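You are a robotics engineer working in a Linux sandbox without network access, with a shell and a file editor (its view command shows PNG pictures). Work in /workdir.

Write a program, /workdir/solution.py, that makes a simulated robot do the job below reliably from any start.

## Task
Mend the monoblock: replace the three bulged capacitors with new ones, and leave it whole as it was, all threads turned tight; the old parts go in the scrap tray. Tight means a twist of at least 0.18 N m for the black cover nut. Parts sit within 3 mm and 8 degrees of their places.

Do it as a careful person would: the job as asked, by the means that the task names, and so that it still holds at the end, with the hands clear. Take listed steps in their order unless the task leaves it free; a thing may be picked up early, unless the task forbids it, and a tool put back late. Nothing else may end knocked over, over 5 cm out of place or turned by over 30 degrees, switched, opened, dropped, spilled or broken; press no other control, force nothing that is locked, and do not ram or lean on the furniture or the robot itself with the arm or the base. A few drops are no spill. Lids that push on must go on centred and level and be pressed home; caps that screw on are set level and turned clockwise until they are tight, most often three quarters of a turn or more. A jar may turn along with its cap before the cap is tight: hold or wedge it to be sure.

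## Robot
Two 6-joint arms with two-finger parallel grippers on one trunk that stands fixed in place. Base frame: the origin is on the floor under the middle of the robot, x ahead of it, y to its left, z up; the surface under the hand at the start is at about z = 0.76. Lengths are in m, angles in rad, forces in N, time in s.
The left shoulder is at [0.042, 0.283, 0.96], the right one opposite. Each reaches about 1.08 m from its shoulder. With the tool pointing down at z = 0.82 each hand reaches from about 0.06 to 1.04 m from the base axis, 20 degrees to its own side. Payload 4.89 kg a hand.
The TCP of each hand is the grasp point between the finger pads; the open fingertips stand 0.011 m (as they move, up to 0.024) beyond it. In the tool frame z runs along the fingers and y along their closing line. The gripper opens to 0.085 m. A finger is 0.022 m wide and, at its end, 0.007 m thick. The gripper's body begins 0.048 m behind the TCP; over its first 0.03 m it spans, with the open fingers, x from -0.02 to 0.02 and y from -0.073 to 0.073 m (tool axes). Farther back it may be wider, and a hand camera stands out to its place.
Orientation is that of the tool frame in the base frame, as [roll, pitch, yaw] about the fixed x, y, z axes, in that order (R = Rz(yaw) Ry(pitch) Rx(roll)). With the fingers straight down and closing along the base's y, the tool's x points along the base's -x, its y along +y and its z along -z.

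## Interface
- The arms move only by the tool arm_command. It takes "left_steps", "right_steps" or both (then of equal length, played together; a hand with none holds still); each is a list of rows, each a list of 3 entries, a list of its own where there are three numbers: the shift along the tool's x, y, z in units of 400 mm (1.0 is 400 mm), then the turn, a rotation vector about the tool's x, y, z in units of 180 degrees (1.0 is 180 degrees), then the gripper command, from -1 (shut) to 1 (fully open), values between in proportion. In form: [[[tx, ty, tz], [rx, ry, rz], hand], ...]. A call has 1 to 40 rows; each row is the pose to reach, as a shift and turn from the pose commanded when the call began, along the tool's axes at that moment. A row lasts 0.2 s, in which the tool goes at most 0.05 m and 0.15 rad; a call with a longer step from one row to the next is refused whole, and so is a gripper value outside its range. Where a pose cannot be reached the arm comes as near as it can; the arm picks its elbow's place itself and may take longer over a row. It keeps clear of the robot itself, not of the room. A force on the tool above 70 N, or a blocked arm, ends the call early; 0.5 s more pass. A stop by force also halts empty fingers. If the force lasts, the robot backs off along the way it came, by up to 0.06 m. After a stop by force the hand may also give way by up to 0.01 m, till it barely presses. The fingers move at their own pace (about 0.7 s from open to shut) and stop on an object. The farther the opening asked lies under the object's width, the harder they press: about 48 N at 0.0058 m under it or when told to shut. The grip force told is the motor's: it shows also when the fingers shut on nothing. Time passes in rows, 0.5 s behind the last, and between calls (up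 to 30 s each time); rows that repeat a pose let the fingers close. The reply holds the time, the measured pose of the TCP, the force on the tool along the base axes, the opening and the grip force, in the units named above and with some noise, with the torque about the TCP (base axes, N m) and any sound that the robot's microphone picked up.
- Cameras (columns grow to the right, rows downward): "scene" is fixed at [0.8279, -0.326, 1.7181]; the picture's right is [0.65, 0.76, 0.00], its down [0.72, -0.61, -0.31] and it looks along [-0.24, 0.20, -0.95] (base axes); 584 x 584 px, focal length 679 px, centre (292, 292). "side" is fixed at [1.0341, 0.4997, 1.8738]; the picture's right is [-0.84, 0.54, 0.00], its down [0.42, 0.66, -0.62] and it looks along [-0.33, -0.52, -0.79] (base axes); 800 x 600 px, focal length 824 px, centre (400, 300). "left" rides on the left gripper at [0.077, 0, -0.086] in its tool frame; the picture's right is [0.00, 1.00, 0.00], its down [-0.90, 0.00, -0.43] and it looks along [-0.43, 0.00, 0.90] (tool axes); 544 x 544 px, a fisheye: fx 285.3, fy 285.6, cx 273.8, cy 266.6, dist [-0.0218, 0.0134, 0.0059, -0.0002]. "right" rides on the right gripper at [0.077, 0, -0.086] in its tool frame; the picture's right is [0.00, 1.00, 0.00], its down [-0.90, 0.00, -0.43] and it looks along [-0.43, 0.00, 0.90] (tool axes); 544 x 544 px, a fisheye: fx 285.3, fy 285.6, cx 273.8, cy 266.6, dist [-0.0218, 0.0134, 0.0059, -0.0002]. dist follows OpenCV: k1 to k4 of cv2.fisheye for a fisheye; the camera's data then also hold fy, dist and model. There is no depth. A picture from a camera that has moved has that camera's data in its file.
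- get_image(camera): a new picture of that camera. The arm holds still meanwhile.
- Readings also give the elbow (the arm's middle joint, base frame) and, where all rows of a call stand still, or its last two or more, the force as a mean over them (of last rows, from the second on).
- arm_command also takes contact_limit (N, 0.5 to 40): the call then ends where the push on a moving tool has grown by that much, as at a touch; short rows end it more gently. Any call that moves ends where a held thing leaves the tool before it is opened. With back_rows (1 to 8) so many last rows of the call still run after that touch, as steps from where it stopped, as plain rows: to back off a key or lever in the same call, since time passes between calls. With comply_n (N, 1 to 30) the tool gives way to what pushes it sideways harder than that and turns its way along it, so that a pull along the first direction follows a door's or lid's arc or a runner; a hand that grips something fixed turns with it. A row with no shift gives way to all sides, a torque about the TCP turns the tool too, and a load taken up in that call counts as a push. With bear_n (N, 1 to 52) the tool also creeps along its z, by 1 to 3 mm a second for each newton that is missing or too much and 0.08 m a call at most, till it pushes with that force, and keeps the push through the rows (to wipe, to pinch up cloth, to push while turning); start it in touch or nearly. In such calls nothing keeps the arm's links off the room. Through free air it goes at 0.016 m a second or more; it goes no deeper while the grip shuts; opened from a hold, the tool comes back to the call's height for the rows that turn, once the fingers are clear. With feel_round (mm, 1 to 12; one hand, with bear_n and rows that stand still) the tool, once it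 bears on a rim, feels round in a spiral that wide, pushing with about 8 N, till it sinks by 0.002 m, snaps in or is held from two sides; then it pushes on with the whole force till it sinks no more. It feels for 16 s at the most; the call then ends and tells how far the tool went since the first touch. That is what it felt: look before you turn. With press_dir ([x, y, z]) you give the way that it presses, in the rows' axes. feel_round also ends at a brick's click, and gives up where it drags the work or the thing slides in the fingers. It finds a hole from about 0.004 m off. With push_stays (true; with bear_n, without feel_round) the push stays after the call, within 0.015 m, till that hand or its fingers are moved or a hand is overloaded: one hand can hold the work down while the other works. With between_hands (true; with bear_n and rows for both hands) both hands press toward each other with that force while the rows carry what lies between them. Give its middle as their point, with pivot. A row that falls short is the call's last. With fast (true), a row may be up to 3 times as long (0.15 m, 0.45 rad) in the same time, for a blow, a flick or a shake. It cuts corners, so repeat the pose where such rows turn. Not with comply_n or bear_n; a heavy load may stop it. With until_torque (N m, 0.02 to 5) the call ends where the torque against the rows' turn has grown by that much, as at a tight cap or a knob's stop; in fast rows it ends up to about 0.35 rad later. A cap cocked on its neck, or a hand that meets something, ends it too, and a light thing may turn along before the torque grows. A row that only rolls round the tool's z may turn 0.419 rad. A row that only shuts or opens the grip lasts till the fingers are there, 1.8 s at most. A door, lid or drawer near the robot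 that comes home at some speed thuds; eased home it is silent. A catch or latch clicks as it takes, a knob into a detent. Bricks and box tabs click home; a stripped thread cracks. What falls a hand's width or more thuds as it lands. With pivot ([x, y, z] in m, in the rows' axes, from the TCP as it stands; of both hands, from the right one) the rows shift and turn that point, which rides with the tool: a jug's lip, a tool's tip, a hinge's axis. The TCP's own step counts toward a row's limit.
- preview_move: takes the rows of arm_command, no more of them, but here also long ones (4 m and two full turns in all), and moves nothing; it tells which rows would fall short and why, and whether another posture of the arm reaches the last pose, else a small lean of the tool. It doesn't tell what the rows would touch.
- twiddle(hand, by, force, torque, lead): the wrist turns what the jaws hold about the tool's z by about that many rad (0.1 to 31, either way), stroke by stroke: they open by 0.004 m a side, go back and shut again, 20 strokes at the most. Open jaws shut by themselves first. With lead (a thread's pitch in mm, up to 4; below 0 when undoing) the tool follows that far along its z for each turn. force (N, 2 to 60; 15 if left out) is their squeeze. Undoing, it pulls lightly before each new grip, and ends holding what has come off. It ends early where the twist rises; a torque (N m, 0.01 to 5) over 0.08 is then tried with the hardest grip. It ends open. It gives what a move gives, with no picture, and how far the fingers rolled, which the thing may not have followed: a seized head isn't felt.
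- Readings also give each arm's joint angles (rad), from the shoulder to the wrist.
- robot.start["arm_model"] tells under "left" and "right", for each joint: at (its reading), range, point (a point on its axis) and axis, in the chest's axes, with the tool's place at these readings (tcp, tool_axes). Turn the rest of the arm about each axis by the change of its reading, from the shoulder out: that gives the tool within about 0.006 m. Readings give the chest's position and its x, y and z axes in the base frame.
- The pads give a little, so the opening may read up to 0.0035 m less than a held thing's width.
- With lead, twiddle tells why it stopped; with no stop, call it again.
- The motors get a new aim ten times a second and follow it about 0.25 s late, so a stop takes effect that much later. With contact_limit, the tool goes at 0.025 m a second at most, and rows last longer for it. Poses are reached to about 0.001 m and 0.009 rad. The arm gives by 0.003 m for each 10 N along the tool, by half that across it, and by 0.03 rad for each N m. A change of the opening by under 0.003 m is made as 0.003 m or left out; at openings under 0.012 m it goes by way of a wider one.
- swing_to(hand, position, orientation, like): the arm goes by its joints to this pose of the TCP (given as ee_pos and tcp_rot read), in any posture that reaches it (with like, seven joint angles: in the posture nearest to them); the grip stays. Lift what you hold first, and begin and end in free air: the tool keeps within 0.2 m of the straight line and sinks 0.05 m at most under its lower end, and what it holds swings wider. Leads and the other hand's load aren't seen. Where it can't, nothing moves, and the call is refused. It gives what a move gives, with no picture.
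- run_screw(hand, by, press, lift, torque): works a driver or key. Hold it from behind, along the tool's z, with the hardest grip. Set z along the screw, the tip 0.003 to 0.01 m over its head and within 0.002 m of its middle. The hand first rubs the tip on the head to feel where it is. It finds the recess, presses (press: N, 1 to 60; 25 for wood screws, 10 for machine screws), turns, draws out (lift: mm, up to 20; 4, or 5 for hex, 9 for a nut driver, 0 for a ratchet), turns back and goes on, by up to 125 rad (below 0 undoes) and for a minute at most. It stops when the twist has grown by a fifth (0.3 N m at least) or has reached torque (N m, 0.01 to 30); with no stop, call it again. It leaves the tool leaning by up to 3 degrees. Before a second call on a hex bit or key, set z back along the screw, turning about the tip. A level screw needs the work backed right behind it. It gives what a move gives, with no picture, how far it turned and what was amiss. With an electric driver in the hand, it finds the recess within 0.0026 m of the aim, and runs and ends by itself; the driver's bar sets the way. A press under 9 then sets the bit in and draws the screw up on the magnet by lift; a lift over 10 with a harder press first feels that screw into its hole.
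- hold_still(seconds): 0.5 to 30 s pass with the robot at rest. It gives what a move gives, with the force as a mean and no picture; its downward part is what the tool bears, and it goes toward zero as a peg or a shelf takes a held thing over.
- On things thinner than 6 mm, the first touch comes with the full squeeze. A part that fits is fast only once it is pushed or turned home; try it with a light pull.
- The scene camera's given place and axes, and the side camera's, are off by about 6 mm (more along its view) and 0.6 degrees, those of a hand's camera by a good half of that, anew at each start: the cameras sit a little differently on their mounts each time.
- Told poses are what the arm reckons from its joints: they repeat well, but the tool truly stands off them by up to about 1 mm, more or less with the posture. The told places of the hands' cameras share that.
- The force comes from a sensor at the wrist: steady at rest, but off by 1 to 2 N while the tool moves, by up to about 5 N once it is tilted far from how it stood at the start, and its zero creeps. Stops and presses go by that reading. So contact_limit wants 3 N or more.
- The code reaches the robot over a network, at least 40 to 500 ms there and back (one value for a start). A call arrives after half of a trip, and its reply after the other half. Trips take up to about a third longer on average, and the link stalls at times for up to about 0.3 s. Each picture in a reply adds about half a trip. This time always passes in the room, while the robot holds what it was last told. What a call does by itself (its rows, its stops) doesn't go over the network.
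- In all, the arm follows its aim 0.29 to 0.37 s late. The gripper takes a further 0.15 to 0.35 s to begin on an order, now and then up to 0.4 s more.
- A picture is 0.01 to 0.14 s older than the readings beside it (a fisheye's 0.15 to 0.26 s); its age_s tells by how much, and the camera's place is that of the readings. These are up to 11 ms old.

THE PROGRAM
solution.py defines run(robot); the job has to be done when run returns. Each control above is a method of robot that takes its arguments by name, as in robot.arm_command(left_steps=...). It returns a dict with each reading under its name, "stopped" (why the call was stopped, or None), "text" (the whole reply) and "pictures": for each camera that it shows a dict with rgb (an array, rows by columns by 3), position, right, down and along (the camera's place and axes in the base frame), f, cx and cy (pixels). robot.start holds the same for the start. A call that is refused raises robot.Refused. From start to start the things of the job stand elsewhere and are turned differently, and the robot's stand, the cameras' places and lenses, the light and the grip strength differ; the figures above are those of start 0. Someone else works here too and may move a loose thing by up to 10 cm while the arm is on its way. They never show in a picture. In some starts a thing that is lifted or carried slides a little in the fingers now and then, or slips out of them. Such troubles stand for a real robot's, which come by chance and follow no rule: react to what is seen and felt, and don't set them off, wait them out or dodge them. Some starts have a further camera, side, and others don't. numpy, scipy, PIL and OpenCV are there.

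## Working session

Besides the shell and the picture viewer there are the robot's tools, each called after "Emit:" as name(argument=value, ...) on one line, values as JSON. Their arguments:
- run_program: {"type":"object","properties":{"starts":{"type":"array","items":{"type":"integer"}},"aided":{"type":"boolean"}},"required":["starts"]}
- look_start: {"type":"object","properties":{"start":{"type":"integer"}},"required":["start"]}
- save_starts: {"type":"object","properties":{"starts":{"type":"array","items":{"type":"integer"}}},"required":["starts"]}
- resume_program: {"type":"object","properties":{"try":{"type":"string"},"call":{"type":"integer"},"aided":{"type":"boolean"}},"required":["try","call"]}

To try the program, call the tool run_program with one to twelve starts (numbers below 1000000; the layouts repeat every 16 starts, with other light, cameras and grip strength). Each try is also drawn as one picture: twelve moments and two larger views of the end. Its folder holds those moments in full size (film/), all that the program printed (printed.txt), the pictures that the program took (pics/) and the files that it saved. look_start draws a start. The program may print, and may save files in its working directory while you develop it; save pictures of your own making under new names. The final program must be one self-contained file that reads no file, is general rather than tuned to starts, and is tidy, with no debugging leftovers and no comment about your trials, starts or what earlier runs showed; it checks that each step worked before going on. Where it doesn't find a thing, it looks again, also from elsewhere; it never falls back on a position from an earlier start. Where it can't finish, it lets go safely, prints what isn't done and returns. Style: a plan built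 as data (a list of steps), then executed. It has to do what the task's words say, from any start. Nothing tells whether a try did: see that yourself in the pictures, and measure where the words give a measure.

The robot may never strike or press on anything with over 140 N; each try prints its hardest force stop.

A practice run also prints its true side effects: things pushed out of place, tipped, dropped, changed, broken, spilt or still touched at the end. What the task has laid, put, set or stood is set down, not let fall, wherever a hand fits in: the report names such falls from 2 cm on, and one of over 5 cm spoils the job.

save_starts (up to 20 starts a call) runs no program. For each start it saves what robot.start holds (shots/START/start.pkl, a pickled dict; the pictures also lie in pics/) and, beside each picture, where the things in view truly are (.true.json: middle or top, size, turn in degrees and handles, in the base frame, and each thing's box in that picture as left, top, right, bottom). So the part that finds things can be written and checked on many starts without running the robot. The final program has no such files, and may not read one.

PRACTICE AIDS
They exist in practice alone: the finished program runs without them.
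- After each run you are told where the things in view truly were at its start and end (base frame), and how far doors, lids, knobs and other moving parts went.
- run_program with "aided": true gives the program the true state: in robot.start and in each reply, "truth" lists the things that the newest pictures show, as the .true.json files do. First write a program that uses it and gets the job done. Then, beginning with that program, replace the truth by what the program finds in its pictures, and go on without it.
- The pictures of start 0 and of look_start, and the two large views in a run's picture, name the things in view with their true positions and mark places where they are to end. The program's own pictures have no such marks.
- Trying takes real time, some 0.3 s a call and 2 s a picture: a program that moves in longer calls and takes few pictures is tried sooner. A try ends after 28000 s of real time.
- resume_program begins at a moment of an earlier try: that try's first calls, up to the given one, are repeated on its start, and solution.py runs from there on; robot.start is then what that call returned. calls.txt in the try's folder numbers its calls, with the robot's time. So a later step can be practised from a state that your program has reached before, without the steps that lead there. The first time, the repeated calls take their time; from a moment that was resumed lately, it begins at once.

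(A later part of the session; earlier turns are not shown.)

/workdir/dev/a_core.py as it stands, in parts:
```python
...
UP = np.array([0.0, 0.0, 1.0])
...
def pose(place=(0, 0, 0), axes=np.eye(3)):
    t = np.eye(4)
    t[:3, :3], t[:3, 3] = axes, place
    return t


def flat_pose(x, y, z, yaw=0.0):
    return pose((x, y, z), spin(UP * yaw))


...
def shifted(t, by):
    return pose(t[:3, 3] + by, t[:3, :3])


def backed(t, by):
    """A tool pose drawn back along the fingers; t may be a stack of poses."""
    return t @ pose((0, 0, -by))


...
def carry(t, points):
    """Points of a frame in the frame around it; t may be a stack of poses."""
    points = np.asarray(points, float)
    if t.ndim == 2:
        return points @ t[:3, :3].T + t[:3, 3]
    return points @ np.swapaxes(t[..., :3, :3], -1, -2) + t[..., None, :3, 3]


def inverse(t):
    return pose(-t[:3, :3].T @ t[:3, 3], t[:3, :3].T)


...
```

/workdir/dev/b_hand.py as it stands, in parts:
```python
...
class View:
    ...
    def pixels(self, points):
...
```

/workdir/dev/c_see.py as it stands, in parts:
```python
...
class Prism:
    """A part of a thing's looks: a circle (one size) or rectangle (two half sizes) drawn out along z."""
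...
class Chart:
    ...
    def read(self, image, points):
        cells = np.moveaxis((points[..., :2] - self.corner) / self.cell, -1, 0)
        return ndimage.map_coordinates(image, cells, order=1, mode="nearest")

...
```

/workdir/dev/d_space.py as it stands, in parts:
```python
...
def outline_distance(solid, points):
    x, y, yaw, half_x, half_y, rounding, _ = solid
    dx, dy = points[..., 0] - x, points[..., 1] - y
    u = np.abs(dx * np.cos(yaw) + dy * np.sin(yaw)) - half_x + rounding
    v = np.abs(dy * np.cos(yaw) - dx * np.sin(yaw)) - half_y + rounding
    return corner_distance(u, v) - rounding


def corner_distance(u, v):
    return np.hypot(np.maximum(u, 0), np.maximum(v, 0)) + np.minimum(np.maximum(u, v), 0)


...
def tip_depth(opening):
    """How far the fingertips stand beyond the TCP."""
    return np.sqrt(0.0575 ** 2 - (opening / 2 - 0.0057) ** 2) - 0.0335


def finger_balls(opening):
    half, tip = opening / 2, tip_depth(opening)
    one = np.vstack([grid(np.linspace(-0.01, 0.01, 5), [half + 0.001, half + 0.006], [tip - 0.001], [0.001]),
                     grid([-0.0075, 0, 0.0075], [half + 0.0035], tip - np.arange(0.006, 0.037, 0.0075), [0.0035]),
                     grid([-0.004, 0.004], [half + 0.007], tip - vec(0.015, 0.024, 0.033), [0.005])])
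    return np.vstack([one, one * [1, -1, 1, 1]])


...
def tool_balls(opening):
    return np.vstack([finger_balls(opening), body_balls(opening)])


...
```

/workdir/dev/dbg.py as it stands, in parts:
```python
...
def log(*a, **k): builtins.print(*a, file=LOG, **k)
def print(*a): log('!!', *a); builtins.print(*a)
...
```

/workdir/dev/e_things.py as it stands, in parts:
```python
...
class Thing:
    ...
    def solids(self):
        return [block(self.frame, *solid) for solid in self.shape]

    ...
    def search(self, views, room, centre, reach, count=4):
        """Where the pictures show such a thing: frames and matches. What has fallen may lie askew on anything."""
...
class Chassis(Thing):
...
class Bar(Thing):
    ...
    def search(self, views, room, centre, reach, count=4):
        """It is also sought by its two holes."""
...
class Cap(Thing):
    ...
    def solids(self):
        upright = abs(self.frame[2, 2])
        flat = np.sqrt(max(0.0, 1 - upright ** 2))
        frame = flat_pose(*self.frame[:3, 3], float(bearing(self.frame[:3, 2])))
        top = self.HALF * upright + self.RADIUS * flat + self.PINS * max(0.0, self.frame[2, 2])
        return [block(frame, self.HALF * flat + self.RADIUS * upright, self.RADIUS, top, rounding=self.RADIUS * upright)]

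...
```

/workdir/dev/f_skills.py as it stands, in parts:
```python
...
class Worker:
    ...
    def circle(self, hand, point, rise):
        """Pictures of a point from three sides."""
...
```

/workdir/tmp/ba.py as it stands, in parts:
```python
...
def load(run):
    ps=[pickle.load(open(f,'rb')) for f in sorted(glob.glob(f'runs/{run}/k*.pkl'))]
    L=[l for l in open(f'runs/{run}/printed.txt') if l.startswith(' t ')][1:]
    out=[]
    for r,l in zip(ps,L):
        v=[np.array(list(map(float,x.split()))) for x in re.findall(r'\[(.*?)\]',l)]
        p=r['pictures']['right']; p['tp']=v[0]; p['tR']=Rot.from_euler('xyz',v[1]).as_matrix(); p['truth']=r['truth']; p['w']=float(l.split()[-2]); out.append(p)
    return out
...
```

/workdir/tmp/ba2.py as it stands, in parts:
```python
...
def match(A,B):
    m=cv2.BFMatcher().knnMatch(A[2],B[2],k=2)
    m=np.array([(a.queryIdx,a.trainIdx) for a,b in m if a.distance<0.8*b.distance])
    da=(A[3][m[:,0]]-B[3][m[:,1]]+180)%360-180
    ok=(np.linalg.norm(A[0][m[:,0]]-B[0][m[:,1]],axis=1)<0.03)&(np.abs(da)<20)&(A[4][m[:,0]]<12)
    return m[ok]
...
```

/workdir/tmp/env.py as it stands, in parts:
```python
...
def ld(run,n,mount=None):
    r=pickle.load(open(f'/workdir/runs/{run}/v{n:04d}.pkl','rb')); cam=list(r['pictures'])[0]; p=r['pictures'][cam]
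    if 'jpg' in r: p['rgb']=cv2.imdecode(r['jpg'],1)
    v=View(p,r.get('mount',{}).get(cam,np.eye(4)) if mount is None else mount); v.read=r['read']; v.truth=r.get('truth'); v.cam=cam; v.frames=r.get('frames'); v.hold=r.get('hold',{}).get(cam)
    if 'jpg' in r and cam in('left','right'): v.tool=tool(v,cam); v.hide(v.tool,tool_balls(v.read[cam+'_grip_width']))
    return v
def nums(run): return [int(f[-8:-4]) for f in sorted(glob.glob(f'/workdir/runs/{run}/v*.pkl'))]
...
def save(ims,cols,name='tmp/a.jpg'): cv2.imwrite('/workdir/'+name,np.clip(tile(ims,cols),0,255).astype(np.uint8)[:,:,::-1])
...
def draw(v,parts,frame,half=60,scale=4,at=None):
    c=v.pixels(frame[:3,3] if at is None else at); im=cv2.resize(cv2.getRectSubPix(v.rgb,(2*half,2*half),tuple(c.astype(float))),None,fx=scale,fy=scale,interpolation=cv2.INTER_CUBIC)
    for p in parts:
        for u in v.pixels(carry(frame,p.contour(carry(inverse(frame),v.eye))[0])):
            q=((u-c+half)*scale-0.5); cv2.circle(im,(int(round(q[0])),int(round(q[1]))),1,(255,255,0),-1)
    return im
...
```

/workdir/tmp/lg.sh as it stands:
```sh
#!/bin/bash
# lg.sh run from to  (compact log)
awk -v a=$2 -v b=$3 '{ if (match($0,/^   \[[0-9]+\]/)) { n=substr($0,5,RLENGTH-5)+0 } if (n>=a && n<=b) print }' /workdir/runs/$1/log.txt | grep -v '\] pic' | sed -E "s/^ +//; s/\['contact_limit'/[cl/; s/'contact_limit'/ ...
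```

```bash
cd /workdir && (dmesg 2>/dev/null | tail -12 | cut -c1-220); free -m; cat /sys/fs/cgroup/memory.events 2>/dev/null; cat /sys/fs/cgroup/memory.max 2>/dev/null; cat tmp/env.py
```

```text
               total        used        free      shared  buff/cache   available
Mem:            3984         364        2807          13        1052        3620
Swap:              0           0           0
import pickle,glob,sys,time,json,os
for f in os.environ.get('PARTS','a_core b_hand c_see d_space e_things f_skills g_job h_run').split():
    if os.path.exists(f'/workdir/dev/{f}.py'): exec(compile(open(f'/workdir/dev/{f}.py').read(),f'dev/{f}.py','exec'))
np.set_printoptions(precision=4,suppress=True,linewidth=170)
def ld(run,n,mount=None):
    r=pickle.load(open(f'/workdir/runs/{run}/v{n:04d}.pkl','rb')); cam=list(r['pictures'])[0]; p=r['pictures'][cam]
    if 'jpg' in r: p['rgb']=cv2.imdecode(r['jpg'],1)
    v=View(p,r.get('mount',{}).get(cam,np.eye(4)) if mount is None else mount); v.read=r['read']; v.truth=r.get('truth'); v.cam=cam; v.frames=r.get('frames'); v.hold=r.get('hold',{}).get(cam)
    if 'jpg' in r and cam in('left','right'): v.tool=tool(v,cam); v.hide(v.tool,tool_balls(v.read[cam+'_grip_width']))
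    return v
def nums(run): return [int(f[-8:-4]) for f in sorted(glob.glob(f'/workdir/runs/{run}/v*.pkl'))]
def tool(v,s): return pose(v.read[s+'_ee_pos'],Rotation.from_euler('xyz',v.read[s+'_tcp_rot']).as_matrix())
def tile(ims,cols):
    h=max(i.shape[0] for i in ims); w=max(i.shape[1] for i in ims)
    ims=[cv2.copyMakeBorder(i,0,h-i.shape[0],0,w-i.shape[1],0) for i in ims]
    while len(ims)%cols: ims.append(np.zeros_like(ims[0]))
    return np.vstack([np.hstack(ims[i:i+cols]) for i in range(0,len(ims),cols)])
def save(ims,cols,name='tmp/a.jpg'): cv2.imwrite('/workdir/'+name,np.clip(tile(ims,cols),0,255).astype(np.uint8)[:,:,::-1])
def survey(s):
    M=pickle.load(open('/workdir/tmp/mounts.pkl','rb')); run=f'013_start{s}'
    vs=[ld(run,n) for n in nums(run)]
    for v in vs: v.frame=v.told@M[s,v.cam]; v.hide(tool(v,v.cam),tool_balls(0.085))
    T={}
    for v in vs:
        for t in v.truth: T[t['name'],tuple(t.get('centre',t.get('top')))]=t
    return vs,list(T.values())
ALL=(1,2,4,7,8,9,10,11,12,13,14,15)
def draw(v,parts,frame,half=60,scale=4,at=None):
    c=v.pixels(frame[:3,3] if at is None else at); im=cv2.resize(cv2.getRectSubPix(v.rgb,(2*half,2*half),tuple(c.astype(float))),None,fx=scale,fy=scale,interpolation=cv2.INTER_CUBIC)
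    for p in parts:
        for u in v.pixels(carry(frame,p.contour(carry(inverse(frame),v.eye))[0])):
            q=((u-c+half)*scale-0.5); cv2.circle(im,(int(round(q[0])),int(round(q[1]))),1,(255,255,0),-1)
    return im
def state(run,k):
    import io
    class U(pickle.Unpickler):
        def persistent_load(self,i): return LINK if i=='link' else globals()[i]
    n,job=U(open(f'/workdir/runs/{run}/state{k:02d}.pkl','rb')).load()
    for v in job.views: v.rgb=cv2.imdecode(v.rgb,1).astype(np.float32)
    return job
class LINK: last={}
def mapim(room,views):
    ch=room.chart; pl=ch.plane(room.bench)
    st=np.array([np.where(v.sample(v.usable,pl)[...,None]>0,v.sample(v.rgb,pl),np.nan) for v in views]); im=np.nan_to_num(np.nanmedian(st,0)).astype(np.uint8)
    im=cv2.resize(im,None,fx=2.5,fy=2.5)
    for (z,d),c in zip([(z,d) for z,_,d in room.bare]+room.clutter,[(0,255,255),(0,255,0),(255,255,255),(255,0,0),(255,0,255),(0,0,255)]):
        cs=cv2.findContours((cv2.resize(d,None,fx=2.5,fy=2.5)>0).astype(np.uint8),cv2.RETR_LIST,cv2.CHAIN_APPROX_NONE)[0]; cv2.drawContours(im,cs,-1,c,1)
    return im[::-1,::-1]
```

```bash
cd /workdir && for s in 17 20; do echo "### $s"; grep -n -B14 'gives way' runs/021_start$s/log.txt | cut -c1-190 | head -50; done
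```

```text
### 17
299-   [244] 411.7 R n2 0.7632 -0.0298 0.8649 y1.830 F 0.5 -0.3 -0.7 Tz 0.01 w 0.0365 0.0  
300-   [245] 413.1 R n2 0.7622 -0.0264 0.8470 y1.830 F -0.2 -0.1 -0.7 Tz -0.02 w 0.0365 0.1 {'contact_limit': 5} 
301-   [246] 414.2 R n2 0.7631 -0.0270 0.8470 y1.830 F 0.1 0.2 -0.7 Tz 0.0 w 0.0368 0.2  
302-   [247] 416.4 R n8 0.7618 -0.0227 0.8248 y1.830 F 0.1 -0.2 -0.8 Tz -0.02 w 0.0368 0.1 {'contact_limit': 4.0} 
303-   [248] 417.7 R n1 0.7617 -0.0229 0.8248 y1.831 F 0.3 -0.3 -0.7 Tz 0.01 w 0.0249 35.3  
304-   [249] 421.2 L n14 0.7033 0.0499 0.8637 y-1.046 F 0.4 -1.2 0.3 Tz 0.03 w 0.0 32.1  
305-   [250] 422.4 L n3 0.7151 0.0294 0.8309 y-1.046 F -1.2 0.6 1.2 Tz 0.02 w 0.0 32.3  
306-   [251] 423.6 L n11 0.7152 0.0293 0.8308 y-1.046 F 0.4 -0.9 0.3 Tz -0.01 w 0.0 32.2 {'contact_limit': 4.0} ["stopped in row 3 (left hand): the force on the tool changed by as much as wa
307-   [252] 425.2 L n5 0.7150 0.0296 0.8212 y-1.046 F 0.3 -1.8 0.4 Tz 0.07 w 0.0 31.9  
308-   [253] 426.9 L n5 0.7152 0.0291 0.8194 y-1.047 F -2.5 -0.6 14.2 Tz 0.05 w 0.0 32.5  
309-   [254] 428.2 L n3 0.7151 0.0292 0.8193 y-1.049 F -4.1 -0.9 26.7 Tz 0.1 w 0.0 32.3  
310-   [255] 429.2 L n2 0.7151 0.0292 0.8193 y-1.049 F -4.5 -1.0 28.9 Tz 0.1 w 0.0 31.9  
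311-   [256] 430.3 L n2 0.7151 0.0293 0.8193 y-1.049 F -5.0 -0.6 33.1 Tz 0.09 w 0.0 32.1  
312-   [257] 431.8 L n4 0.7042 0.0489 0.8631 y-1.046 F 0.6 -1.4 0.1 Tz 0.01 w 0.0 32.2  
313:!! pull a bulged capacitor and scrap it: what the fingers bear on gives way
### 20
273-   [223] 473.2 R n2 0.8631 0.0234 0.8474 y1.837 F -0.1 -0.7 -0.7 Tz 0.01 w 0.0367 0.0  
274-   [224] 474.6 R n2 0.8620 0.0224 0.8473 y1.837 F 0.7 -0.8 -0.6 Tz 0.02 w 0.0367 0.0  
275-   [225] 476.1 R n2 0.8624 0.0237 0.8473 y1.837 F 0.2 -0.9 -0.2 Tz 0.02 w 0.0367 0.0  
276-   [226] 478.7 R n8 0.8611 0.0274 0.8253 y1.837 F -0.8 -0.8 -0.3 Tz -0.02 w 0.0367 0.2 {'contact_limit': 4.0} 
277-   [227] 481.0 R n1 0.8612 0.0274 0.8257 y1.831 F -0.7 -1.5 -0.3 Tz 0.03 w 0.0248 39.8  
278-   [228] 484.8 L n13 0.8035 0.0995 0.8646 y-1.048 F -0.6 -2.6 -0.5 Tz 0.11 w 0.0 32.8  
279-   [229] 486.4 L n3 0.8157 0.0797 0.8338 y-1.048 F -6.2 -0.4 2.0 Tz 0.18 w 0.0 32.8  
280-   [230] 487.9 L n11 0.8159 0.0790 0.8325 y-1.048 F -1.2 -3.0 -0.5 Tz 0.14 w 0.0 33.2 {'contact_limit': 4.0} ["stopped in row 3 (left hand): the force on the tool changed by as much as w
281-   [231] 490.0 L n5 0.8158 0.0790 0.8228 y-1.048 F -0.9 -3.2 0.1 Tz 0.18 w 0.0 32.8  
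282-   [232] 492.0 L n5 0.8157 0.0791 0.8205 y-1.049 F -4.2 -3.0 12.4 Tz 0.19 w 0.0 33.6  
283-   [233] 493.9 L n4 0.8157 0.0792 0.8205 y-1.049 F -8.2 -0.7 25.5 Tz 0.18 w 0.0 33.1  
284-   [234] 495.3 L n2 0.8156 0.0793 0.8205 y-1.051 F -7.0 -2.6 29.0 Tz 0.21 w 0.0 33.0  
285-   [235] 496.7 L n2 0.8156 0.0793 0.8205 y-1.051 F -7.0 -2.8 30.8 Tz 0.2 w 0.0 32.7  
286-   [236] 498.6 L n4 0.8031 0.1001 0.8636 y-1.048 F -0.4 -3.5 -0.7 Tz 0.13 w 0.0 32.8  
287:!! pull a bulged capacitor and scrap it: what the fingers bear on gives way
--
311-   [257] pic right
312-   sight chassis<0.8384 -0.0098 0.7720 y-0.2 z[-0. -0.  1.]> -> <0.8381 -0.0097 0.7720 y-0.3 z[-0. -0.  1.]> m0.63
313-   [258] 537.2 R n2 0.8630 0.0231 0.8464 y1.824 F -0.6 -1.0 -0.2 Tz 0.0 w 0.0376 0.0 {'contact_limit': 5} 
314-   [259] 539.8 R n8 0.8619 0.0284 0.8252 y1.824 F 0.0 -0.8 0.5 Tz 0.02 w 0.0376 0.0 {'contact_limit': 4.0} 
315-   [260] 542.3 R n1 0.8617 0.0281 0.8253 y1.824 F -1.6 1.0 0.3 Tz 0.01 w 0.0248 39.4  
316-   [261] 546.0 L n13 0.8054 0.1006 0.8645 y-1.055 F -0.6 -2.3 -0.4 Tz 0.12 w 0.0 32.4  
317-   [262] 547.6 L n3 0.8168 0.0810 0.8337 y-1.053 F -4.2 -0.5 1.7 Tz 0.12 w 0.0 32.5  
318-   [263] 549.0 L n11 0.8167 0.0806 0.8323 y-1.053 F -0.6 -3.2 -0.4 Tz 0.11 w 0.0 33.4 {'contact_limit': 4.0} ["stopped in row 3 (left hand): the force on the tool changed by as much as w
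319-   [264] 551.1 L n5 0.8171 0.0798 0.8225 y-1.053 F -3.0 -1.8 0.5 Tz 0.13 w 0.0 33.2  
320-   [265] 553.1 L n5 0.8171 0.0806 0.8204 y-1.054 F -6.0 -0.6 14.5 Tz 0.1 w 0.0 33.4  
321-   [266] 554.8 L n3 0.8170 0.0807 0.8204 y-1.056 F -8.1 -0.7 23.6 Tz 0.12 w 0.0 32.5  
322-   [267] 556.2 L n2 0.8170 0.0808 0.8204 y-1.056 F -9.1 -0.6 29.1 Tz 0.13 w 0.0 32.8  
323-   [268] 557.6 L n2 0.8170 0.0808 0.8204 y-1.056 F -9.4 -0.4 31.1 Tz 0.12 w 0.0 33.7  
324-   [269] 559.4 L n4 0.8050 0.0995 0.8625 y-1.053 F -0.7 -3.0 -0.5 Tz 0.13 w 0.0 33.0  
325:!! pull a bulged capacitor and scrap it: what the fingers bear on gives way
--
349-   [290] pic right
350-   sight chassis<0.8391 -0.0101 0.7721 y-0.6 z[-0. -0.  1.]> -> <0.8385 -0.0101 0.7721 y-0.6 z[-0. -0.  1.]> m0.63
351-   [291] 598.1 R n2 0.8637 0.0230 0.8473 y1.815 F -0.3 -0.5 -0.5 Tz 0.01 w 0.0373 0.0 {'contact_limit': 5} 
352-   [292] 600.7 R n8 0.8634 0.0266 0.8254 y1.815 F 0.3 -1.1 0.2 Tz 0.03 w 0.0373 0.1 {'contact_limit': 4.0} 
353-   [293] 603.2 R n1 0.8629 0.0265 0.8257 y1.815 F -0.3 -1.2 -0.2 Tz 0.02 w 0.0248 39.5  
354-   [294] 606.9 L n13 0.8072 0.1012 0.8649 y-1.061 F -0.7 -2.6 -0.4 Tz 0.13 w 0.0 33.3  
355-   [295] 608.6 L n3 0.8177 0.0812 0.8340 y-1.060 F -7.1 0.9 3.4 Tz 0.13 w 0.0 32.7  
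356-   [296] 610.1 L n11 0.8182 0.0805 0.8306 y-1.060 F -2.3 -1.9 -1.4 Tz 0.1 w 0.0 33.6 {'contact_limit': 4.0} ["stopped in row 3 (left hand): the force on the tool changed by as much as wa
357-   [297] 612.2 L n5 0.8182 0.0811 0.8239 y-1.063 F -7.4 -0.8 3.7 Tz 0.09 w 0.0 33.0  
358-   [298] 614.2 L n5 0.8185 0.0807 0.8205 y-1.063 F -6.7 0.0 14.7 Tz 0.11 w 0.0 33.0  
359-   [299] 615.9 L n3 0.8184 0.0808 0.8205 y-1.063 F -8.8 0.2 25.6 Tz 0.11 w 0.0 33.1  
360-   [300] 617.3 L n2 0.8184 0.0809 0.8205 y-1.065 F -9.8 0.1 29.4 Tz 0.13 w 0.0 33.0  
361-   [301] 618.8 L n2 0.8184 0.0809 0.8205 y-1.065 F -10.6 0.2 33.0 Tz 0.14 w 0.0 32.8  
362-   [302] 620.6 L n4 0.8066 0.0997 0.8647 y-1.060 F -0.3 -3.0 -1.0 Tz 0.09 w 0.0 33.2  
363:!! pull a bulged capacitor and scrap it: what the fingers bear on gives way
--
388-   sight chassis<0.8398 -0.0100 0.7719 y-0.9 z[-0. -0.  1.]> -> <0.8395 -0.0099 0.7719 y-0.9 z[-0. -0.  1.]> m0.63
389-   [324] 659.5 R n2 0.8646 0.0227 0.8474 y1.807 F -0.2 -0.8 -0.5 Tz 0.01 w 0.0367 0.1 {'contact_limit': 5} 
```

```bash
cd /workdir && cat > tmp/t9.py <<'E'
import re,glob,sys
for run in sorted(glob.glob('/workdir/runs/02[01]_start*')+glob.glob('/workdir/runs/019_start*')):
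    L=[l for l in open(run+'/log.txt') if re.match(r'\s+\[\d+\] [\d.]+ [LR] n',l)]
    out=[]
    for i,l in enumerate(L):
        p=l.split()
        if p[3]=='n11' and 'contact_limit\': 4.0' in l and float(p[p.index('w')+1])<0.002:
            a=L[i-2].split(); b=L[i-1].split()
            f=lambda q:[float(x) for x in q[q.index('F')+1:q.index('F')+4]]
            d=[round(y-x,1) for x,y in zip(f(a),f(b))]
            row=re.search(r'row (\d+)',l)
            out.append('%s %s d%s r%s'%(p[0],b[7],d,row and row.group(1)))
    print(run[14:],' | '.join(out))
E
python3 tmp/t9.py | cut -c1-260
```

```text
019_start0 [254] y-1.046 d[-3.0, 0.7, 0.2] r3 | [301] y0.011 d[-0.4, -0.8, 0.5] r9 | [346] y-2.091 d[-0.2, -0.3, 0.2] r9
019_start1 [259] y-1.046 d[-5.7, 3.6, 2.1] r3 | [305] y0.006 d[-1.2, -0.1, 0.4] r10 | [349] y-2.102 d[0.4, 0.6, 0.1] r10
019_start11 [467] y-1.027 d[0.0, 0.2, 0.4] r8
019_start13 [255] y-1.044 d[0.0, -0.1, -0.4] r9 | [301] y0.006 d[0.2, -0.4, 0.1] r9 | [345] y-2.096 d[-0.2, 0.6, -0.3] r9
019_start2 [249] y-1.049 d[-1.2, 0.4, 0.8] r9 | [297] y-0.004 d[-0.2, -0.1, -0.1] r9 | [342] y-2.093 d[0.1, -0.1, 0.4] r9
019_start5 [255] y-1.055 d[0.1, -0.1, -0.4] r9 | [301] y-0.005 d[-0.1, -0.7, -0.2] r8 | [348] y-2.100 d[-0.1, 0.3, -0.1] r8
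019_start6 [255] y-1.044 d[-0.5, 0.4, 0.1] r9 | [299] y-0.009 d[-0.1, -0.1, -0.1] r8 | [344] y-2.100 d[0.3, -0.4, -0.2] r8
019_start8 [253] y-1.054 d[-0.3, 0.3, -0.1] r9 | [298] y-0.004 d[0.1, -0.8, 0.1] r10 | [343] y-2.102 d[0.8, -0.2, -0.6] r9
020_start0 [227] y-1.048 d[0.0, 0.7, -1.4] r9 | [274] y0.002 d[-0.1, 0.4, 0.2] r9 | [318] y-2.095 d[0.7, 0.4, 0.3] r9
020_start10 [228] y-1.042 d[-1.5, 1.4, -0.1] r2 | [276] y-0.009 d[-0.1, -0.6, 0.0] r8 | [323] y-2.095 d[0.2, 0.5, 0.2] r7
020_start11 [281] y-1.048 d[-0.1, 0.0, 0.2] r9 | [325] y0.002 d[-0.1, -0.1, 1.0] r10 | [373] y-1.570 d[0.1, 0.2, 0.2] r9
020_start12 [226] y-1.044 d[-1.0, 0.1, 0.3] r9 | [270] y0.002 d[1.0, -0.3, 0.1] r8 | [315] y-2.091 d[0.4, 0.6, -0.3] r8
020_start14 [220] y-1.048 d[-4.1, 2.0, 1.1] r5 | [265] y0.002 d[0.2, 0.6, 0.4] r10 | [312] y-2.098 d[0.5, -0.6, 0.1] r11
020_start15 [223] y-1.043 d[0.0, -0.1, -0.8] r9 | [270] y-0.004 d[-0.4, -0.2, 0.4] r8 | [313] y-2.093 d[0.5, -0.4, 0.2] r8
020_start2 [222] y-1.046 d[0.0, 0.2, 0.4] r9 | [267] y-0.000 d[-0.3, 0.0, -0.2] r9 | [308] y-2.094 d[0.1, -0.1, 0.3] r9
020_start3 [226] y-1.043 d[-0.3, 0.8, -0.4] r9 | [269] y-0.005 d[-0.4, -0.1, 0.3] r9 | [313] y-2.084 d[-0.2, 0.2, -0.1] r6
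020_start4 [228] y-1.044 d[0.0, 0.0, -0.1] r9 | [271] y-0.004 d[-0.2, -0.7, 0.0] r10 | [319] y-2.098 d[0.1, -0.1, -0.1] r9
020_start7 [253] y-1.061 d[0.6, 0.6, 0.2] r8 | [297] y-0.016 d[1.1, 0.0, 0.3] r9 | [343] y-2.110 d[-0.1, 0.0, 0.9] r8
020_start9 [222] y-1.048 d[-0.3, 0.1, 0.3] r9 | [266] y-0.001 d[0.1, 0.0, 0.7] r9 | [310] y-2.100 d[-0.4, -0.2, -0.6] r10
021_start0 [222] y-1.050 d[-0.9, 0.1, 0.4] r9 | [268] y-0.004 d[-0.3, -0.6, 0.3] r8 | [344] y-2.103 d[0.7, -0.7, -0.1] r9
021_start17 [251] y-1.046 d[-1.6, 1.8, 0.9] r3 | [285] y-1.048 d[-1.2, -0.3, 0.0] r8 | [328] y0.002 d[-0.1, 0.2, 0.4] r10 | [373] y-2.095 d[-0.2, 0.0, -1.2] r9
021_start18 [291] y-1.049 d[-0.2, -0.1, 0.1] r9 | [334] y0.006 d[-0.3, -0.3, 0.1] r9 | [429] y-2.100 d[0.0, 0.4, 0.3] r10
021_start19 [231] y-1.053 d[0.2, 0.2, 0.0] r9 | [275] y-0.004 d[0.0, 0.4, 0.1] r11 | [321] y-2.105 d[-0.4, 0.1, 0.1] r11
021_start20 [230] y-1.048 d[-5.6, 2.2, 2.5] r3 | [263] y-1.053 d[-3.6, 1.8, 2.1] r3 | [296] y-1.060 d[-6.4, 3.5, 3.8] r3 | [330] y-1.060 d[-6.6, 3.6, 3.5] r3 | [366] y-1.070 d[-2.9, 1.2, 1.7] r3 | [412] y-0.018 d[0.2, -0.2, 0.7] r9 | [454] y-2.117 d[0.2, -0.1,
021_start21 
021_start22 [238] y-1.053 d[0.0, 0.2, 0.1] r9 | [281] y-0.009 d[0.5, 0.2, -0.1] r8 | [356] y-2.097 d[-0.7, 0.0, -0.2] r8
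021_start24 [232] y-1.042 d[-0.4, -0.2, 0.0] r9 | [275] y0.002 d[0.7, -0.2, 0.0] r9
021_start25 
021_start27 
021_start28 [250] y-1.050 d[-2.1, 0.7, 1.3] r4 | [325] y-0.006 d[-0.2, -0.8, 0.1] r9 | [372] y-2.107 d[0.8, -0.4, 0.6] r10
021_start7 [267] y-1.051 d[0.3, -0.1, 0.1] r8 | [313] y-0.004 d[0.4, 0.3, 0.5] r9 | [358] y-2.100 d[0.0, 0.9, 0.5] r9
```

```bash
cd /workdir && grep -n 'pic' runs/021_start20/log.txt | awk -F'[][]' '$2>205 && $2<260 {printf "%s ", $2}'; cat > tmp/t.py <<'E'
exec(open('/workdir/tmp/env.py').read())
run='021_start20'
ns=[n for n in nums(run) if 205<n<225]
print(ns)
ims=[]
for n in ns[-4:]:
    v=ld(run,n); ch=dict((a,b) for a,b in v.frames)['chassis']
    im=draw(v,[Prism('',0.0045,0.022,0.083,y=0.083,count=20)],ch,half=110,scale=2.5,at=carry(ch,(0,0.083,0.05)))
    ims.append(im)
save(ims,2)
E
python3 tmp/t.py
```

```text
206 208 210 212 214 216 218 220 245 247 249 251 253 255 257 [206, 208, 210, 212, 214, 216, 218, 220]
```

View /workdir/tmp/a.jpg

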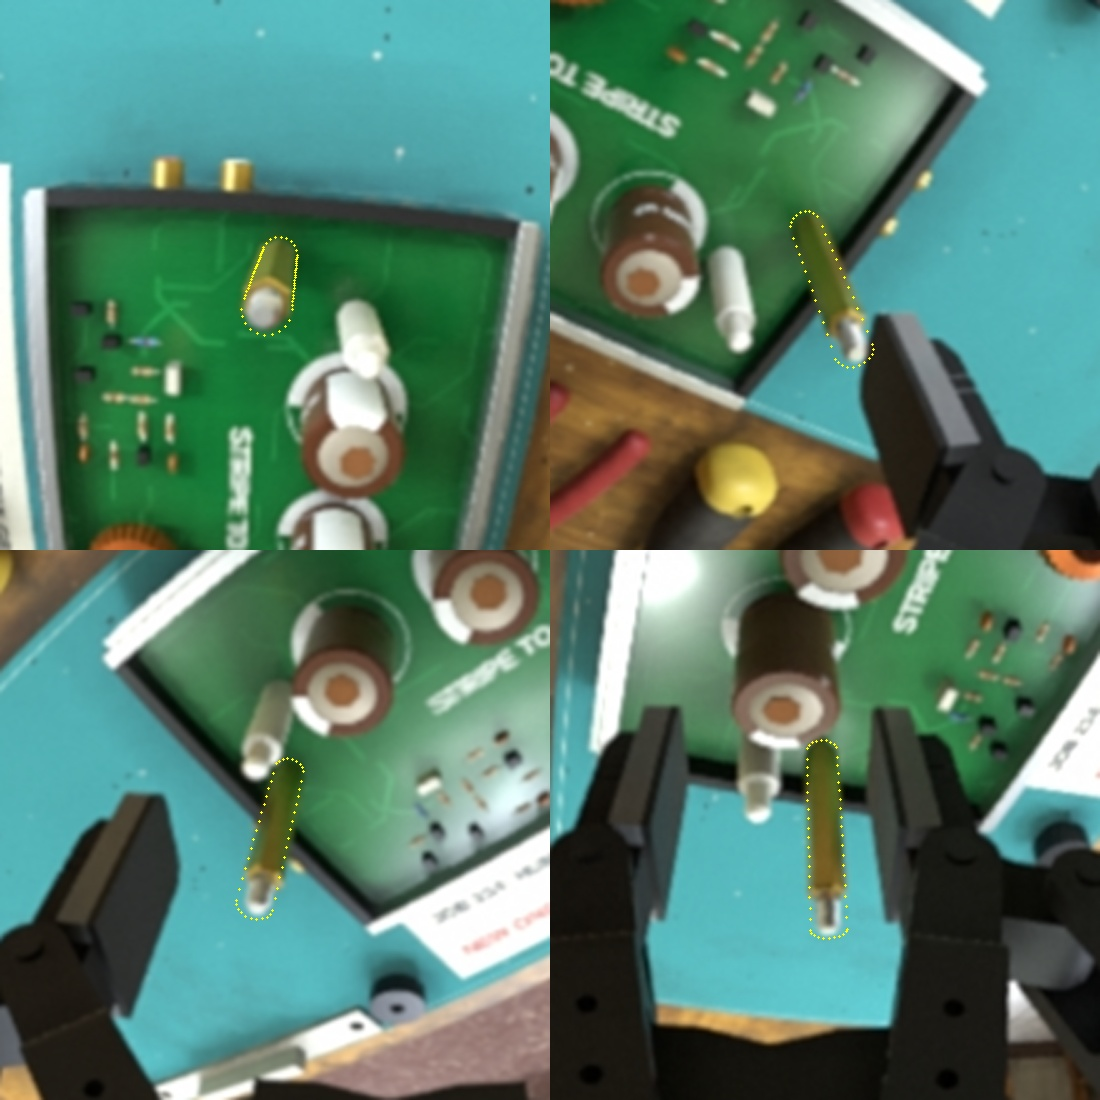

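```bash
cd /workdir && cat > tmp/t.py <<'E'
exec(open('/workdir/tmp/env.py').read())
ch=Chassis(pose()); ch.frame=flat_pose(0.8384,-0.0098,0.772,np.radians(-0.2))
rests,lev=ch.rests(0.042)
k=np.argmin(np.linalg.norm(rests[:,:3,3]-[0.8156,0.0793,0.8205],axis=1)); R=rests[k]; print(R)
balls=tool_balls(0.0)
for up in (0,0.004,0.008,0.012):
  for back in (0,0.004,0.01,0.02):
    t=backed(shifted(R,UP*up),back); P=carry(t,balls[:,:3])
    best=min((float((corner_distance(outline_distance(s,P),P[:,2]-s[6])-balls[:,3]).min()),i) for i,s in enumerate(ch.solids()) if i>1)
    s=ch.solids()[best[1]]; j=np.argmin(corner_distance(outline_distance(s,P),P[:,2]-s[6])-balls[:,3])
    print(up,back,'%.4f'%best[0],best[1],balls[j], 'stud top in tool',carry(inverse(t),carry(ch.frame,(0,0.083,0.083))))
E
python3 tmp/t.py
```

```text
[[ 0.3956 -0.8678  0.3008  0.8159]
 [-0.6908 -0.497  -0.5252  0.0791]
 [ 0.6052  0.     -0.7961  0.8195]
 [ 0.      0.      0.      1.    ]]
0 0 0.0032 9 [ 0.004  -0.007   0.0087  0.005 ] stud top in tool [ 0.0346 -0.0168 -0.0183]
0 0.004 0.0042 7 [-0.0075 -0.0035  0.0177  0.0035] stud top in tool [ 0.0346 -0.0168 -0.0143]
0 0.01 0.0032 7 [-0.01   -0.006   0.0227  0.001 ] stud top in tool [ 0.0346 -0.0168 -0.0083]
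0 0.02 0.0073 9 [ 0.01   -0.006   0.0227  0.001 ] stud top in tool [ 0.0346 -0.0168  0.0017]
0.004 0 0.0032 9 [ 0.004  -0.007   0.0087  0.005 ] stud top in tool [ 0.0321 -0.0168 -0.0151]
0.004 0.004 0.0048 9 [ 0.004  -0.007   0.0087  0.005 ] stud top in tool [ 0.0321 -0.0168 -0.0111]
0.004 0.01 0.0054 9 [ 0.01   -0.006   0.0227  0.001 ] stud top in tool [ 0.0321 -0.0168 -0.0051]
0.004 0.02 0.0073 9 [ 0.01   -0.006   0.0227  0.001 ] stud top in tool [ 0.0321 -0.0168  0.0049]
0.008 0 0.0032 9 [ 0.004  -0.007   0.0087  0.005 ] stud top in tool [ 0.0297 -0.0168 -0.0119]
0.008 0.004 0.0048 9 [ 0.004  -0.007   0.0087  0.005 ] stud top in tool [ 0.0297 -0.0168 -0.0079]
0.008 0.01 0.0054 9 [ 0.01   -0.006   0.0227  0.001 ] stud top in tool [ 0.0297 -0.0168 -0.0019]
0.008 0.02 0.0073 9 [ 0.01   -0.006   0.0227  0.001 ] stud top in tool [ 0.0297 -0.0168  0.0081]
0.012 0 0.0032 9 [ 0.004  -0.007   0.0087  0.005 ] stud top in tool [ 0.0273 -0.0168 -0.0087]
0.012 0.004 0.0048 9 [ 0.004  -0.007   0.0087  0.005 ] stud top in tool [ 0.0273 -0.0168 -0.0047]
0.012 0.01 0.0054 9 [ 0.01   -0.006   0.0227  0.001 ] stud top in tool [ 0.0273 -0.0168  0.0013]
0.012 0.02 0.0073 9 [ 0.01   -0.006   0.0227  0.001 ] stud top in tool [ 0.0273 -0.0168  0.0113]
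```

```bash
cd /workdir && cat > tmp/t.py <<'E'
exec(open('/workdir/tmp/env.py').read())
run='021_start20'
ims=[]
for n in (220,218):
    v=ld(run,n); w=v.read[v.cam+'_grip_width']
    c=v.pixels(carry(v.tool,(0,w/2+0.008,0.0)))
    half=75; sc=5
    im=cv2.resize(cv2.getRectSubPix(v.rgb,(2*half,2*half),tuple(c.astype(float))),None,fx=sc,fy=sc,interpolation=cv2.INTER_CUBIC)
    im=np.clip(255*(im.clip(0,255)/255)**0.55,0,255).astype(np.uint8)
    B=finger_balls(w); B=B[B[:,1]>0]
    for b in B:
        P=carry(v.tool,b[:3]); u=(v.pixels(P)-c+half)*sc; r=v.focal[0]*b[3]/np.linalg.norm(P-v.eye)*sc
        if b[3]>0.004: cv2.circle(im,(int(u[0]),int(u[1])),int(r),(255,255,0),1)
    ims.append(im)
save(ims,2)
E
python3 tmp/t.py
```

```text
(no output)
```

View /workdir/tmp/a.jpg

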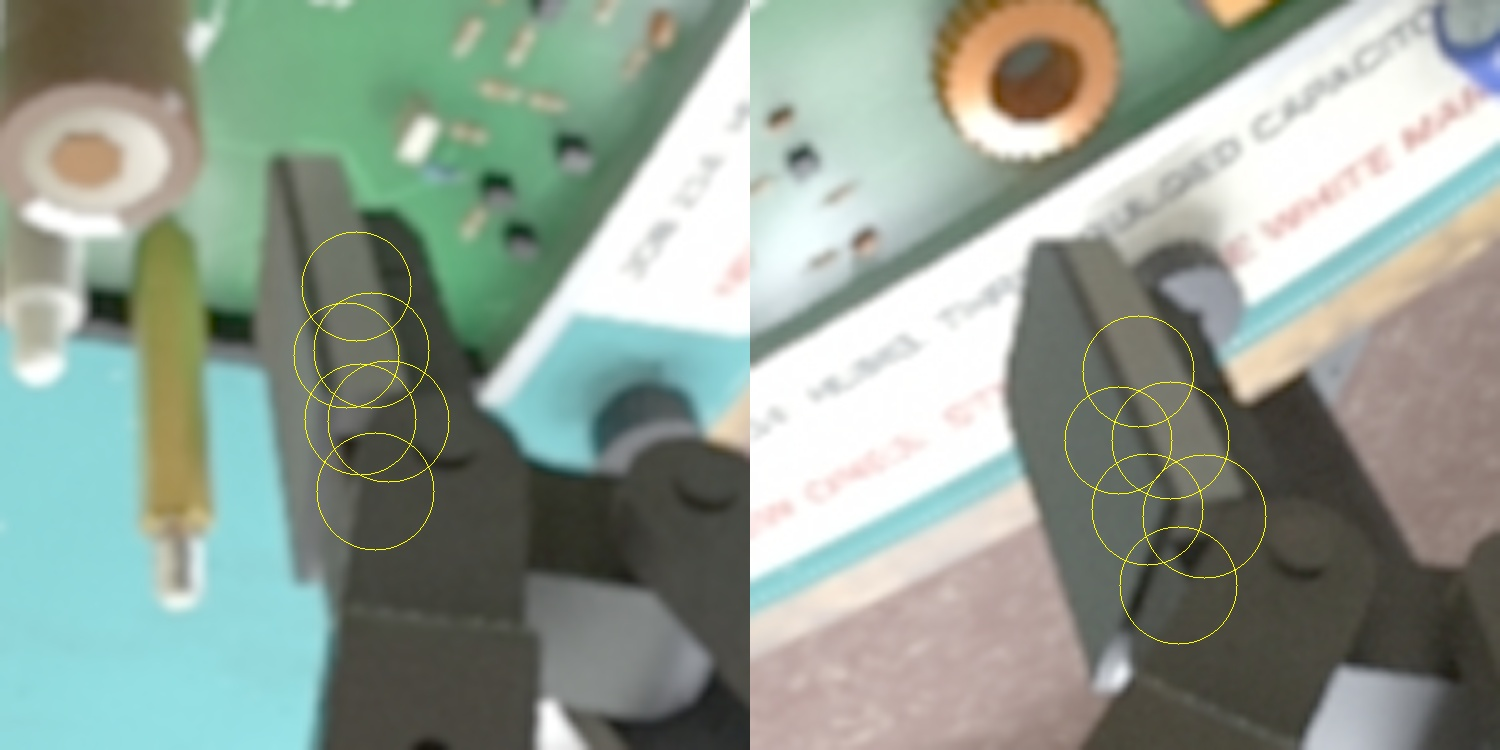

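```bash
cd /workdir && cat > tmp/t.py <<'E'
exec(open('/workdir/tmp/env.py').read())
run='021_start20'
for n,pts in ((220,[(275,157),(340,157),(362,212),(392,210),(420,235),(475,400),(525,450)]),(218,[(1037-750,240),(1103-750,238),(1150-750,290),(1190-750,305),(1235-750,400),(1305-750,365),(1415-750,560)])):
    v=ld(run,n); w=v.read[v.cam+'_grip_width']; c=v.pixels(carry(v.tool,(0,w/2+0.008,0.0)))
    print('w',w,'tip',tip_depth(w))
    for p in pts:
        u=np.array(p)/5-75+c; out=[]
        for x in (0.011,0.0075,-0.0075):
            r=least_squares(lambda q:v.pixels(carry(v.tool,(x,q[0],q[1])))-u,[w/2,0]).x
            out.append('x%.4f: out %.4f back %.4f'%(x,r[0]-w/2,tip_depth(w)-r[1]))
        print(p,' | '.join(out))
E
python3 tmp/t.py
```

```text
w 0.0367 tip 0.022591242631983116
(275, 157) x0.0110: out 0.0003 back 0.0041 | x0.0075: out 0.0011 back -0.0016 | x-0.0075: out 0.0047 back -0.0257
(340, 157) x0.0110: out 0.0064 back 0.0041 | x0.0075: out 0.0076 back -0.0015 | x-0.0075: out 0.0124 back -0.0256
(362, 212) x0.0110: out 0.0071 back 0.0133 | x0.0075: out 0.0082 back 0.0082 | x-0.0075: out 0.0132 back -0.0139
(392, 210) x0.0110: out 0.0098 back 0.0131 | x0.0075: out 0.0111 back 0.0079 | x-0.0075: out 0.0167 back -0.0142
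(420, 235) x0.0110: out 0.0116 back 0.0170 | x0.0075: out 0.0130 back 0.0120 | x-0.0075: out 0.0190 back -0.0093
(475, 400) x0.0110: out 0.0118 back 0.0386 | x0.0075: out 0.0132 back 0.0347 | x-0.0075: out 0.0193 back 0.0181
(525, 450) x0.0110: out 0.0144 back 0.0443 | x0.0075: out 0.0159 back 0.0407 | x-0.0075: out 0.0225 back 0.0253
w 0.0851 tip 0.010639862935899566
(287, 240) x0.0110: out -0.0009 back 0.0044 | x0.0075: out 0.0011 back -0.0006 | x-0.0075: out 0.0095 back -0.0221
(353, 238) x0.0110: out 0.0054 back 0.0045 | x0.0075: out 0.0077 back -0.0005 | x-0.0075: out 0.0175 back -0.0220
(400, 290) x0.0110: out 0.0073 back 0.0125 | x0.0075: out 0.0096 back 0.0079 | x-0.0075: out 0.0199 back -0.0119
(440, 305) x0.0110: out 0.0102 back 0.0149 | x0.0075: out 0.0127 back 0.0104 | x-0.0075: out 0.0236 back -0.0088
(485, 400) x0.0110: out 0.0097 back 0.0274 | x0.0075: out 0.0122 back 0.0235 | x-0.0075: out 0.0229 back 0.0070
(555, 365) x0.0110: out 0.0176 back 0.0239 | x0.0075: out 0.0205 back 0.0199 | x-0.0075: out 0.0330 back 0.0026
(665, 560) x0.0110: out 0.0173 back 0.0464 | x0.0075: out 0.0202 back 0.0434 | x-0.0075: out 0.0326 back 0.0310
```

```bash
cd /workdir && cat tmp/hl.sh; awk '/== step 5/,/== step 6/' runs/021_start25/log.txt | grep -v '^   \[' | cut -c1-200; cat > tmp/tr.py <<'E'
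exec(open('/workdir/tmp/env.py').read())
run,name,a,b=sys.argv[1],sys.argv[2],int(sys.argv[3]),int(sys.argv[4]); last=None
for n in nums(run):
    if a<=n<=b:
        r=pickle.load(open(f'/workdir/runs/{run}/v{n:04d}.pkl','rb'))
        s=[(np.round(t.get('centre',t.get('top')),3).tolist(),t.get('turn'),t.get('size')) for t in r.get('truth') or [] if name in t['name']]
        if s!=last: print(n,s)
        last=s
E
python3 tmp/tr.py 021_start25 bar 150 330
```

```text
#!/bin/bash
# hl.sh run from to  (high-level log)
awk -v a=$2 -v b=$3 '{ if (match($0,/^   \[[0-9]+\]/)) { n=substr($0,5,RLENGTH-5)+0; if ($0 ~ /heard|out of reach/ && n>=a && n<=b) { match($0,/heard[^\x27]*|out of reach/); print n, substr($0,RSTART,RLENGTH)} } else if (n>=a && n<=b) print n, $0 }' /workdir/runs/$1/log.txt | sed -E "s/ +/ /g; s/ z\[[-0. ]*1\. ?\]//g; s/arr[0-9]+ //g; s/ capacitor/C/g; s/ -> $//; s/0\.([0-9]{3})[0-9]/.\1/g" | cut -c1-${4:-150}
== step 5 lift off the hold-down bar call 198 wall 629
   locate left chassis<0.6872 -0.0596 0.7712 y0.1 z[ 0. -0.  1.]> [0.022 0.    0.059] ->  
   choose (left right) hold-down bar<0.7095 -0.0602 0.8249 y0.0 z[ 0. -0.  1.]> arr54 -> (left <0.0000 0.0000 0.0312 y-90.0 z[ 0.  0. -1.]> 0.0210) cpu 0.0
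   sight chassis<0.6872 -0.0596 0.7712 y0.1 z[ 0. -0.  1.]> -> <0.6873 -0.0594 0.7712 y-0.1 z[ 0. -0.  1.]> m0.66
!! DROPPED hold-down bar <0.6748 0.0977 0.8758 y-37.6 z[-0. -0.  1.]>
!! lift off the hold-down bar: the hold-down bar slipped out of the fingers
   locate left hold-down bar<0.5947 -0.0631 0.7703 y-0.0 z[ 0. -0.  1.]> ->  
== step 6 pull a bulged capacitor and scrap it call 254 wall 775
152 []
188 [([0.71, -0.06, 0.834], None, [0.152, 0.018, 0.017])]
220 [([0.698, 0.008, 0.829], None, [0.152, 0.018, 0.017])]
277 [([0.697, 0.008, 0.829], None, [0.152, 0.018, 0.017])]
297 [([0.697, 0.007, 0.829], None, [0.152, 0.018, 0.017])]
318 [([0.696, 0.006, 0.828], None, [0.152, 0.018, 0.017])]
```

```bash
cd /workdir && bash tmp/lg.sh 021_start25 208 256 130 | grep -v 'n[0-9]* .*xx' | head -60; cat > tmp/t.py <<'E'
exec(open('/workdir/tmp/env.py').read())
run='021_start25'
ns=[n for n in nums(run) if 218<n<256]
print(ns)
ims=[]
for n in ns[:3]+ns[-3:]:
    v=ld(run,n); im=v.rgb.copy()
    F=flat_pose(0.5947,-0.0631,0.7703,0)
    for u in v.pixels(carry(F,Bar.looks[0].points+UP*0.005)): cv2.circle(im,(int(u[0]),int(u[1])),1,(255,0,0),-1)
    ims.append(im)
save(ims,3)
E
python3 tmp/t.py
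```

```text
[208] 360.8 L n2 0.7090 -0.0598 0.8776 y1.570 F -0.4 -0.8 0.9 Tz -0.01 w 0.0213 0.1  
[209] 361.8 L n2 0.7102 -0.0604 0.8778 y1.570 F -0.4 -0.5 0.7 Tz -0.02 w 0.0213 0.1  
[210] 362.9 L n2 0.7094 -0.0600 0.8787 y1.570 F -0.7 -0.2 0.2 Tz -0.02 w 0.0213 0.1  
[211] 365.2 L n8 0.7090 -0.0598 0.8564 y1.570 F -0.3 0.0 0.4 Tz 0.0 w 0.0213 0.0 {cl: 4.0} 
[212] 366.7 L n1 0.7090 -0.0598 0.8565 y1.570 F -0.4 0.2 0.6 Tz -0.01 w 0.0081 36.1  
[213] 368.4 L n5 0.7092 -0.0599 0.8763 y1.570 F -0.2 -0.5 -0.5 Tz -0.02 w 0.0081 36.2 {cl: 15} 
[214] 371.0 L n8 0.6750 0.0982 0.9072 y0.913 F -0.4 -0.1 0.5 Tz -0.02 w 0.02 0.0  
[215] 372.3 L n1 0.6750 0.0980 0.9074 y0.915 F -0.6 -0.9 0.7 Tz -0.01 w 0.0 29.2  
!! DROPPED hold-down bar <0.6748 0.0977 0.8758 y-37.6>
!! lift off the hold-down bar: the hold-down bar slipped out of the fingers
[216] 373.2 L n1 0.6750 0.0980 0.9074 y0.915 F -0.4 -0.6 0.7 Tz -0.01 w 0.0 29.3  
[217] 374.9 L n1 0.6750 0.0980 0.9074 y0.915 F -0.7 -0.7 0.7 Tz -0.01 w 0.0081 0.1  
[218] 376.8 L n6 0.6750 0.0981 0.9371 y0.915 F -0.3 -0.7 0.2 Tz -0.02 w 0.0081 0.0 {cl: 15} 
[219] 378.7 L n6 0.6745 0.0978 0.9413 y1.521 F -0.2 0.0 -0.2 Tz -0.02 w 0.0853 0.0  
[221] 380.7 L n6 0.6748 0.0978 0.9400 y-0.486 F 0.0 0.1 0.3 Tz -0.02 w 0.0853 0.1  
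[223] 382.7 L n6 0.6748 0.0976 0.9404 y-2.481 F -0.2 -0.3 0.4 Tz -0.01 w 0.0853 0.1  
[225] 390.9 L n3 0.6748 0.0980 1.0114 y-2.479 F -0.5 0.1 0.3 Tz -0.02 w 0.0853 0.0  
[227] 393.0 L n6 0.6752 0.0979 1.0112 y-0.479 F -0.1 -0.6 0.0 Tz -0.01 w 0.0853 0.1  
[229] 395.0 L n6 0.6753 0.0978 1.0114 y1.519 F 0.2 0.0 0.7 Tz 0.0 w 0.0853 0.0  
[231] 404.9 L n5 0.6999 0.0136 0.8783 y1.432 F -0.4 0.3 0.4 Tz 0.0 w 0.0853 0.1  
[233] 406.9 L n6 0.6996 0.0134 0.8781 y-0.566 F 0.0 -0.3 -0.1 Tz -0.01 w 0.0853 0.0  
[235] 409.0 L n6 0.6998 0.0133 0.8783 y-2.564 F -0.2 -0.1 0.6 Tz -0.02 w 0.0853 0.2  
[237] 417.1 L n4 0.5955 -0.0570 0.8372 y-2.728 F 0.2 -0.2 0.3 Tz -0.01 w 0.0853 0.1  
[239] 419.1 L n6 0.5962 -0.0568 0.8375 y-0.728 F -0.1 -0.5 -0.3 Tz -0.02 w 0.0853 0.0  
[241] 421.2 L n6 0.5959 -0.0565 0.8374 y1.274 F 0.3 -0.8 0.2 Tz -0.01 w 0.0853 0.1  
[243] 429.3 L n3 0.5957 -0.0567 0.9077 y1.272 F -0.2 -0.7 -0.1 Tz -0.01 w 0.0853 0.1  
[245] 431.3 L n6 0.5958 -0.0568 0.9077 y-0.727 F 0.1 -0.8 -0.2 Tz -0.02 w 0.0853 0.1  
[247] 433.4 L n6 0.5960 -0.0571 0.9079 y-2.727 F -0.1 -0.5 -0.1 Tz -0.02 w 0.0853 0.1  
[249] 442.8 L n3 0.5954 -0.0653 0.8363 y-2.734 F -0.4 -1.0 0.2 Tz 0.0 w 0.0853 0.1  
[251] 444.8 L n6 0.5955 -0.0654 0.8367 y-0.732 F 0.0 -0.3 1.0 Tz 0.0 w 0.0853 0.1  
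[253] 446.8 L n6 0.5955 -0.0654 0.8363 y1.264 F -0.1 -0.4 0.3 Tz 0.0 w 0.0853 0.1  
locate left hold-down bar<0.5947 -0.0631 0.7703 y-0.0> ->  
== step 6 pull a bulged capacitor and scrap it call 254 wall 775
[255] 457.1 L n14 0.4999 0.4501 1.0496 y-0.002 F 0.2 -0.8 -0.1 Tz -0.01 w 0.0853 0.1  
[256] 461.0 R n16 0.6462 -0.3727 0.8668 y-1.920 F -0.8 -0.5 1.5 Tz 0.0 w 0.0848 0.0  
[220, 222, 224, 226, 228, 230, 232, 234, 236, 238, 240, 242, 244, 246, 248, 250, 252, 254]
```

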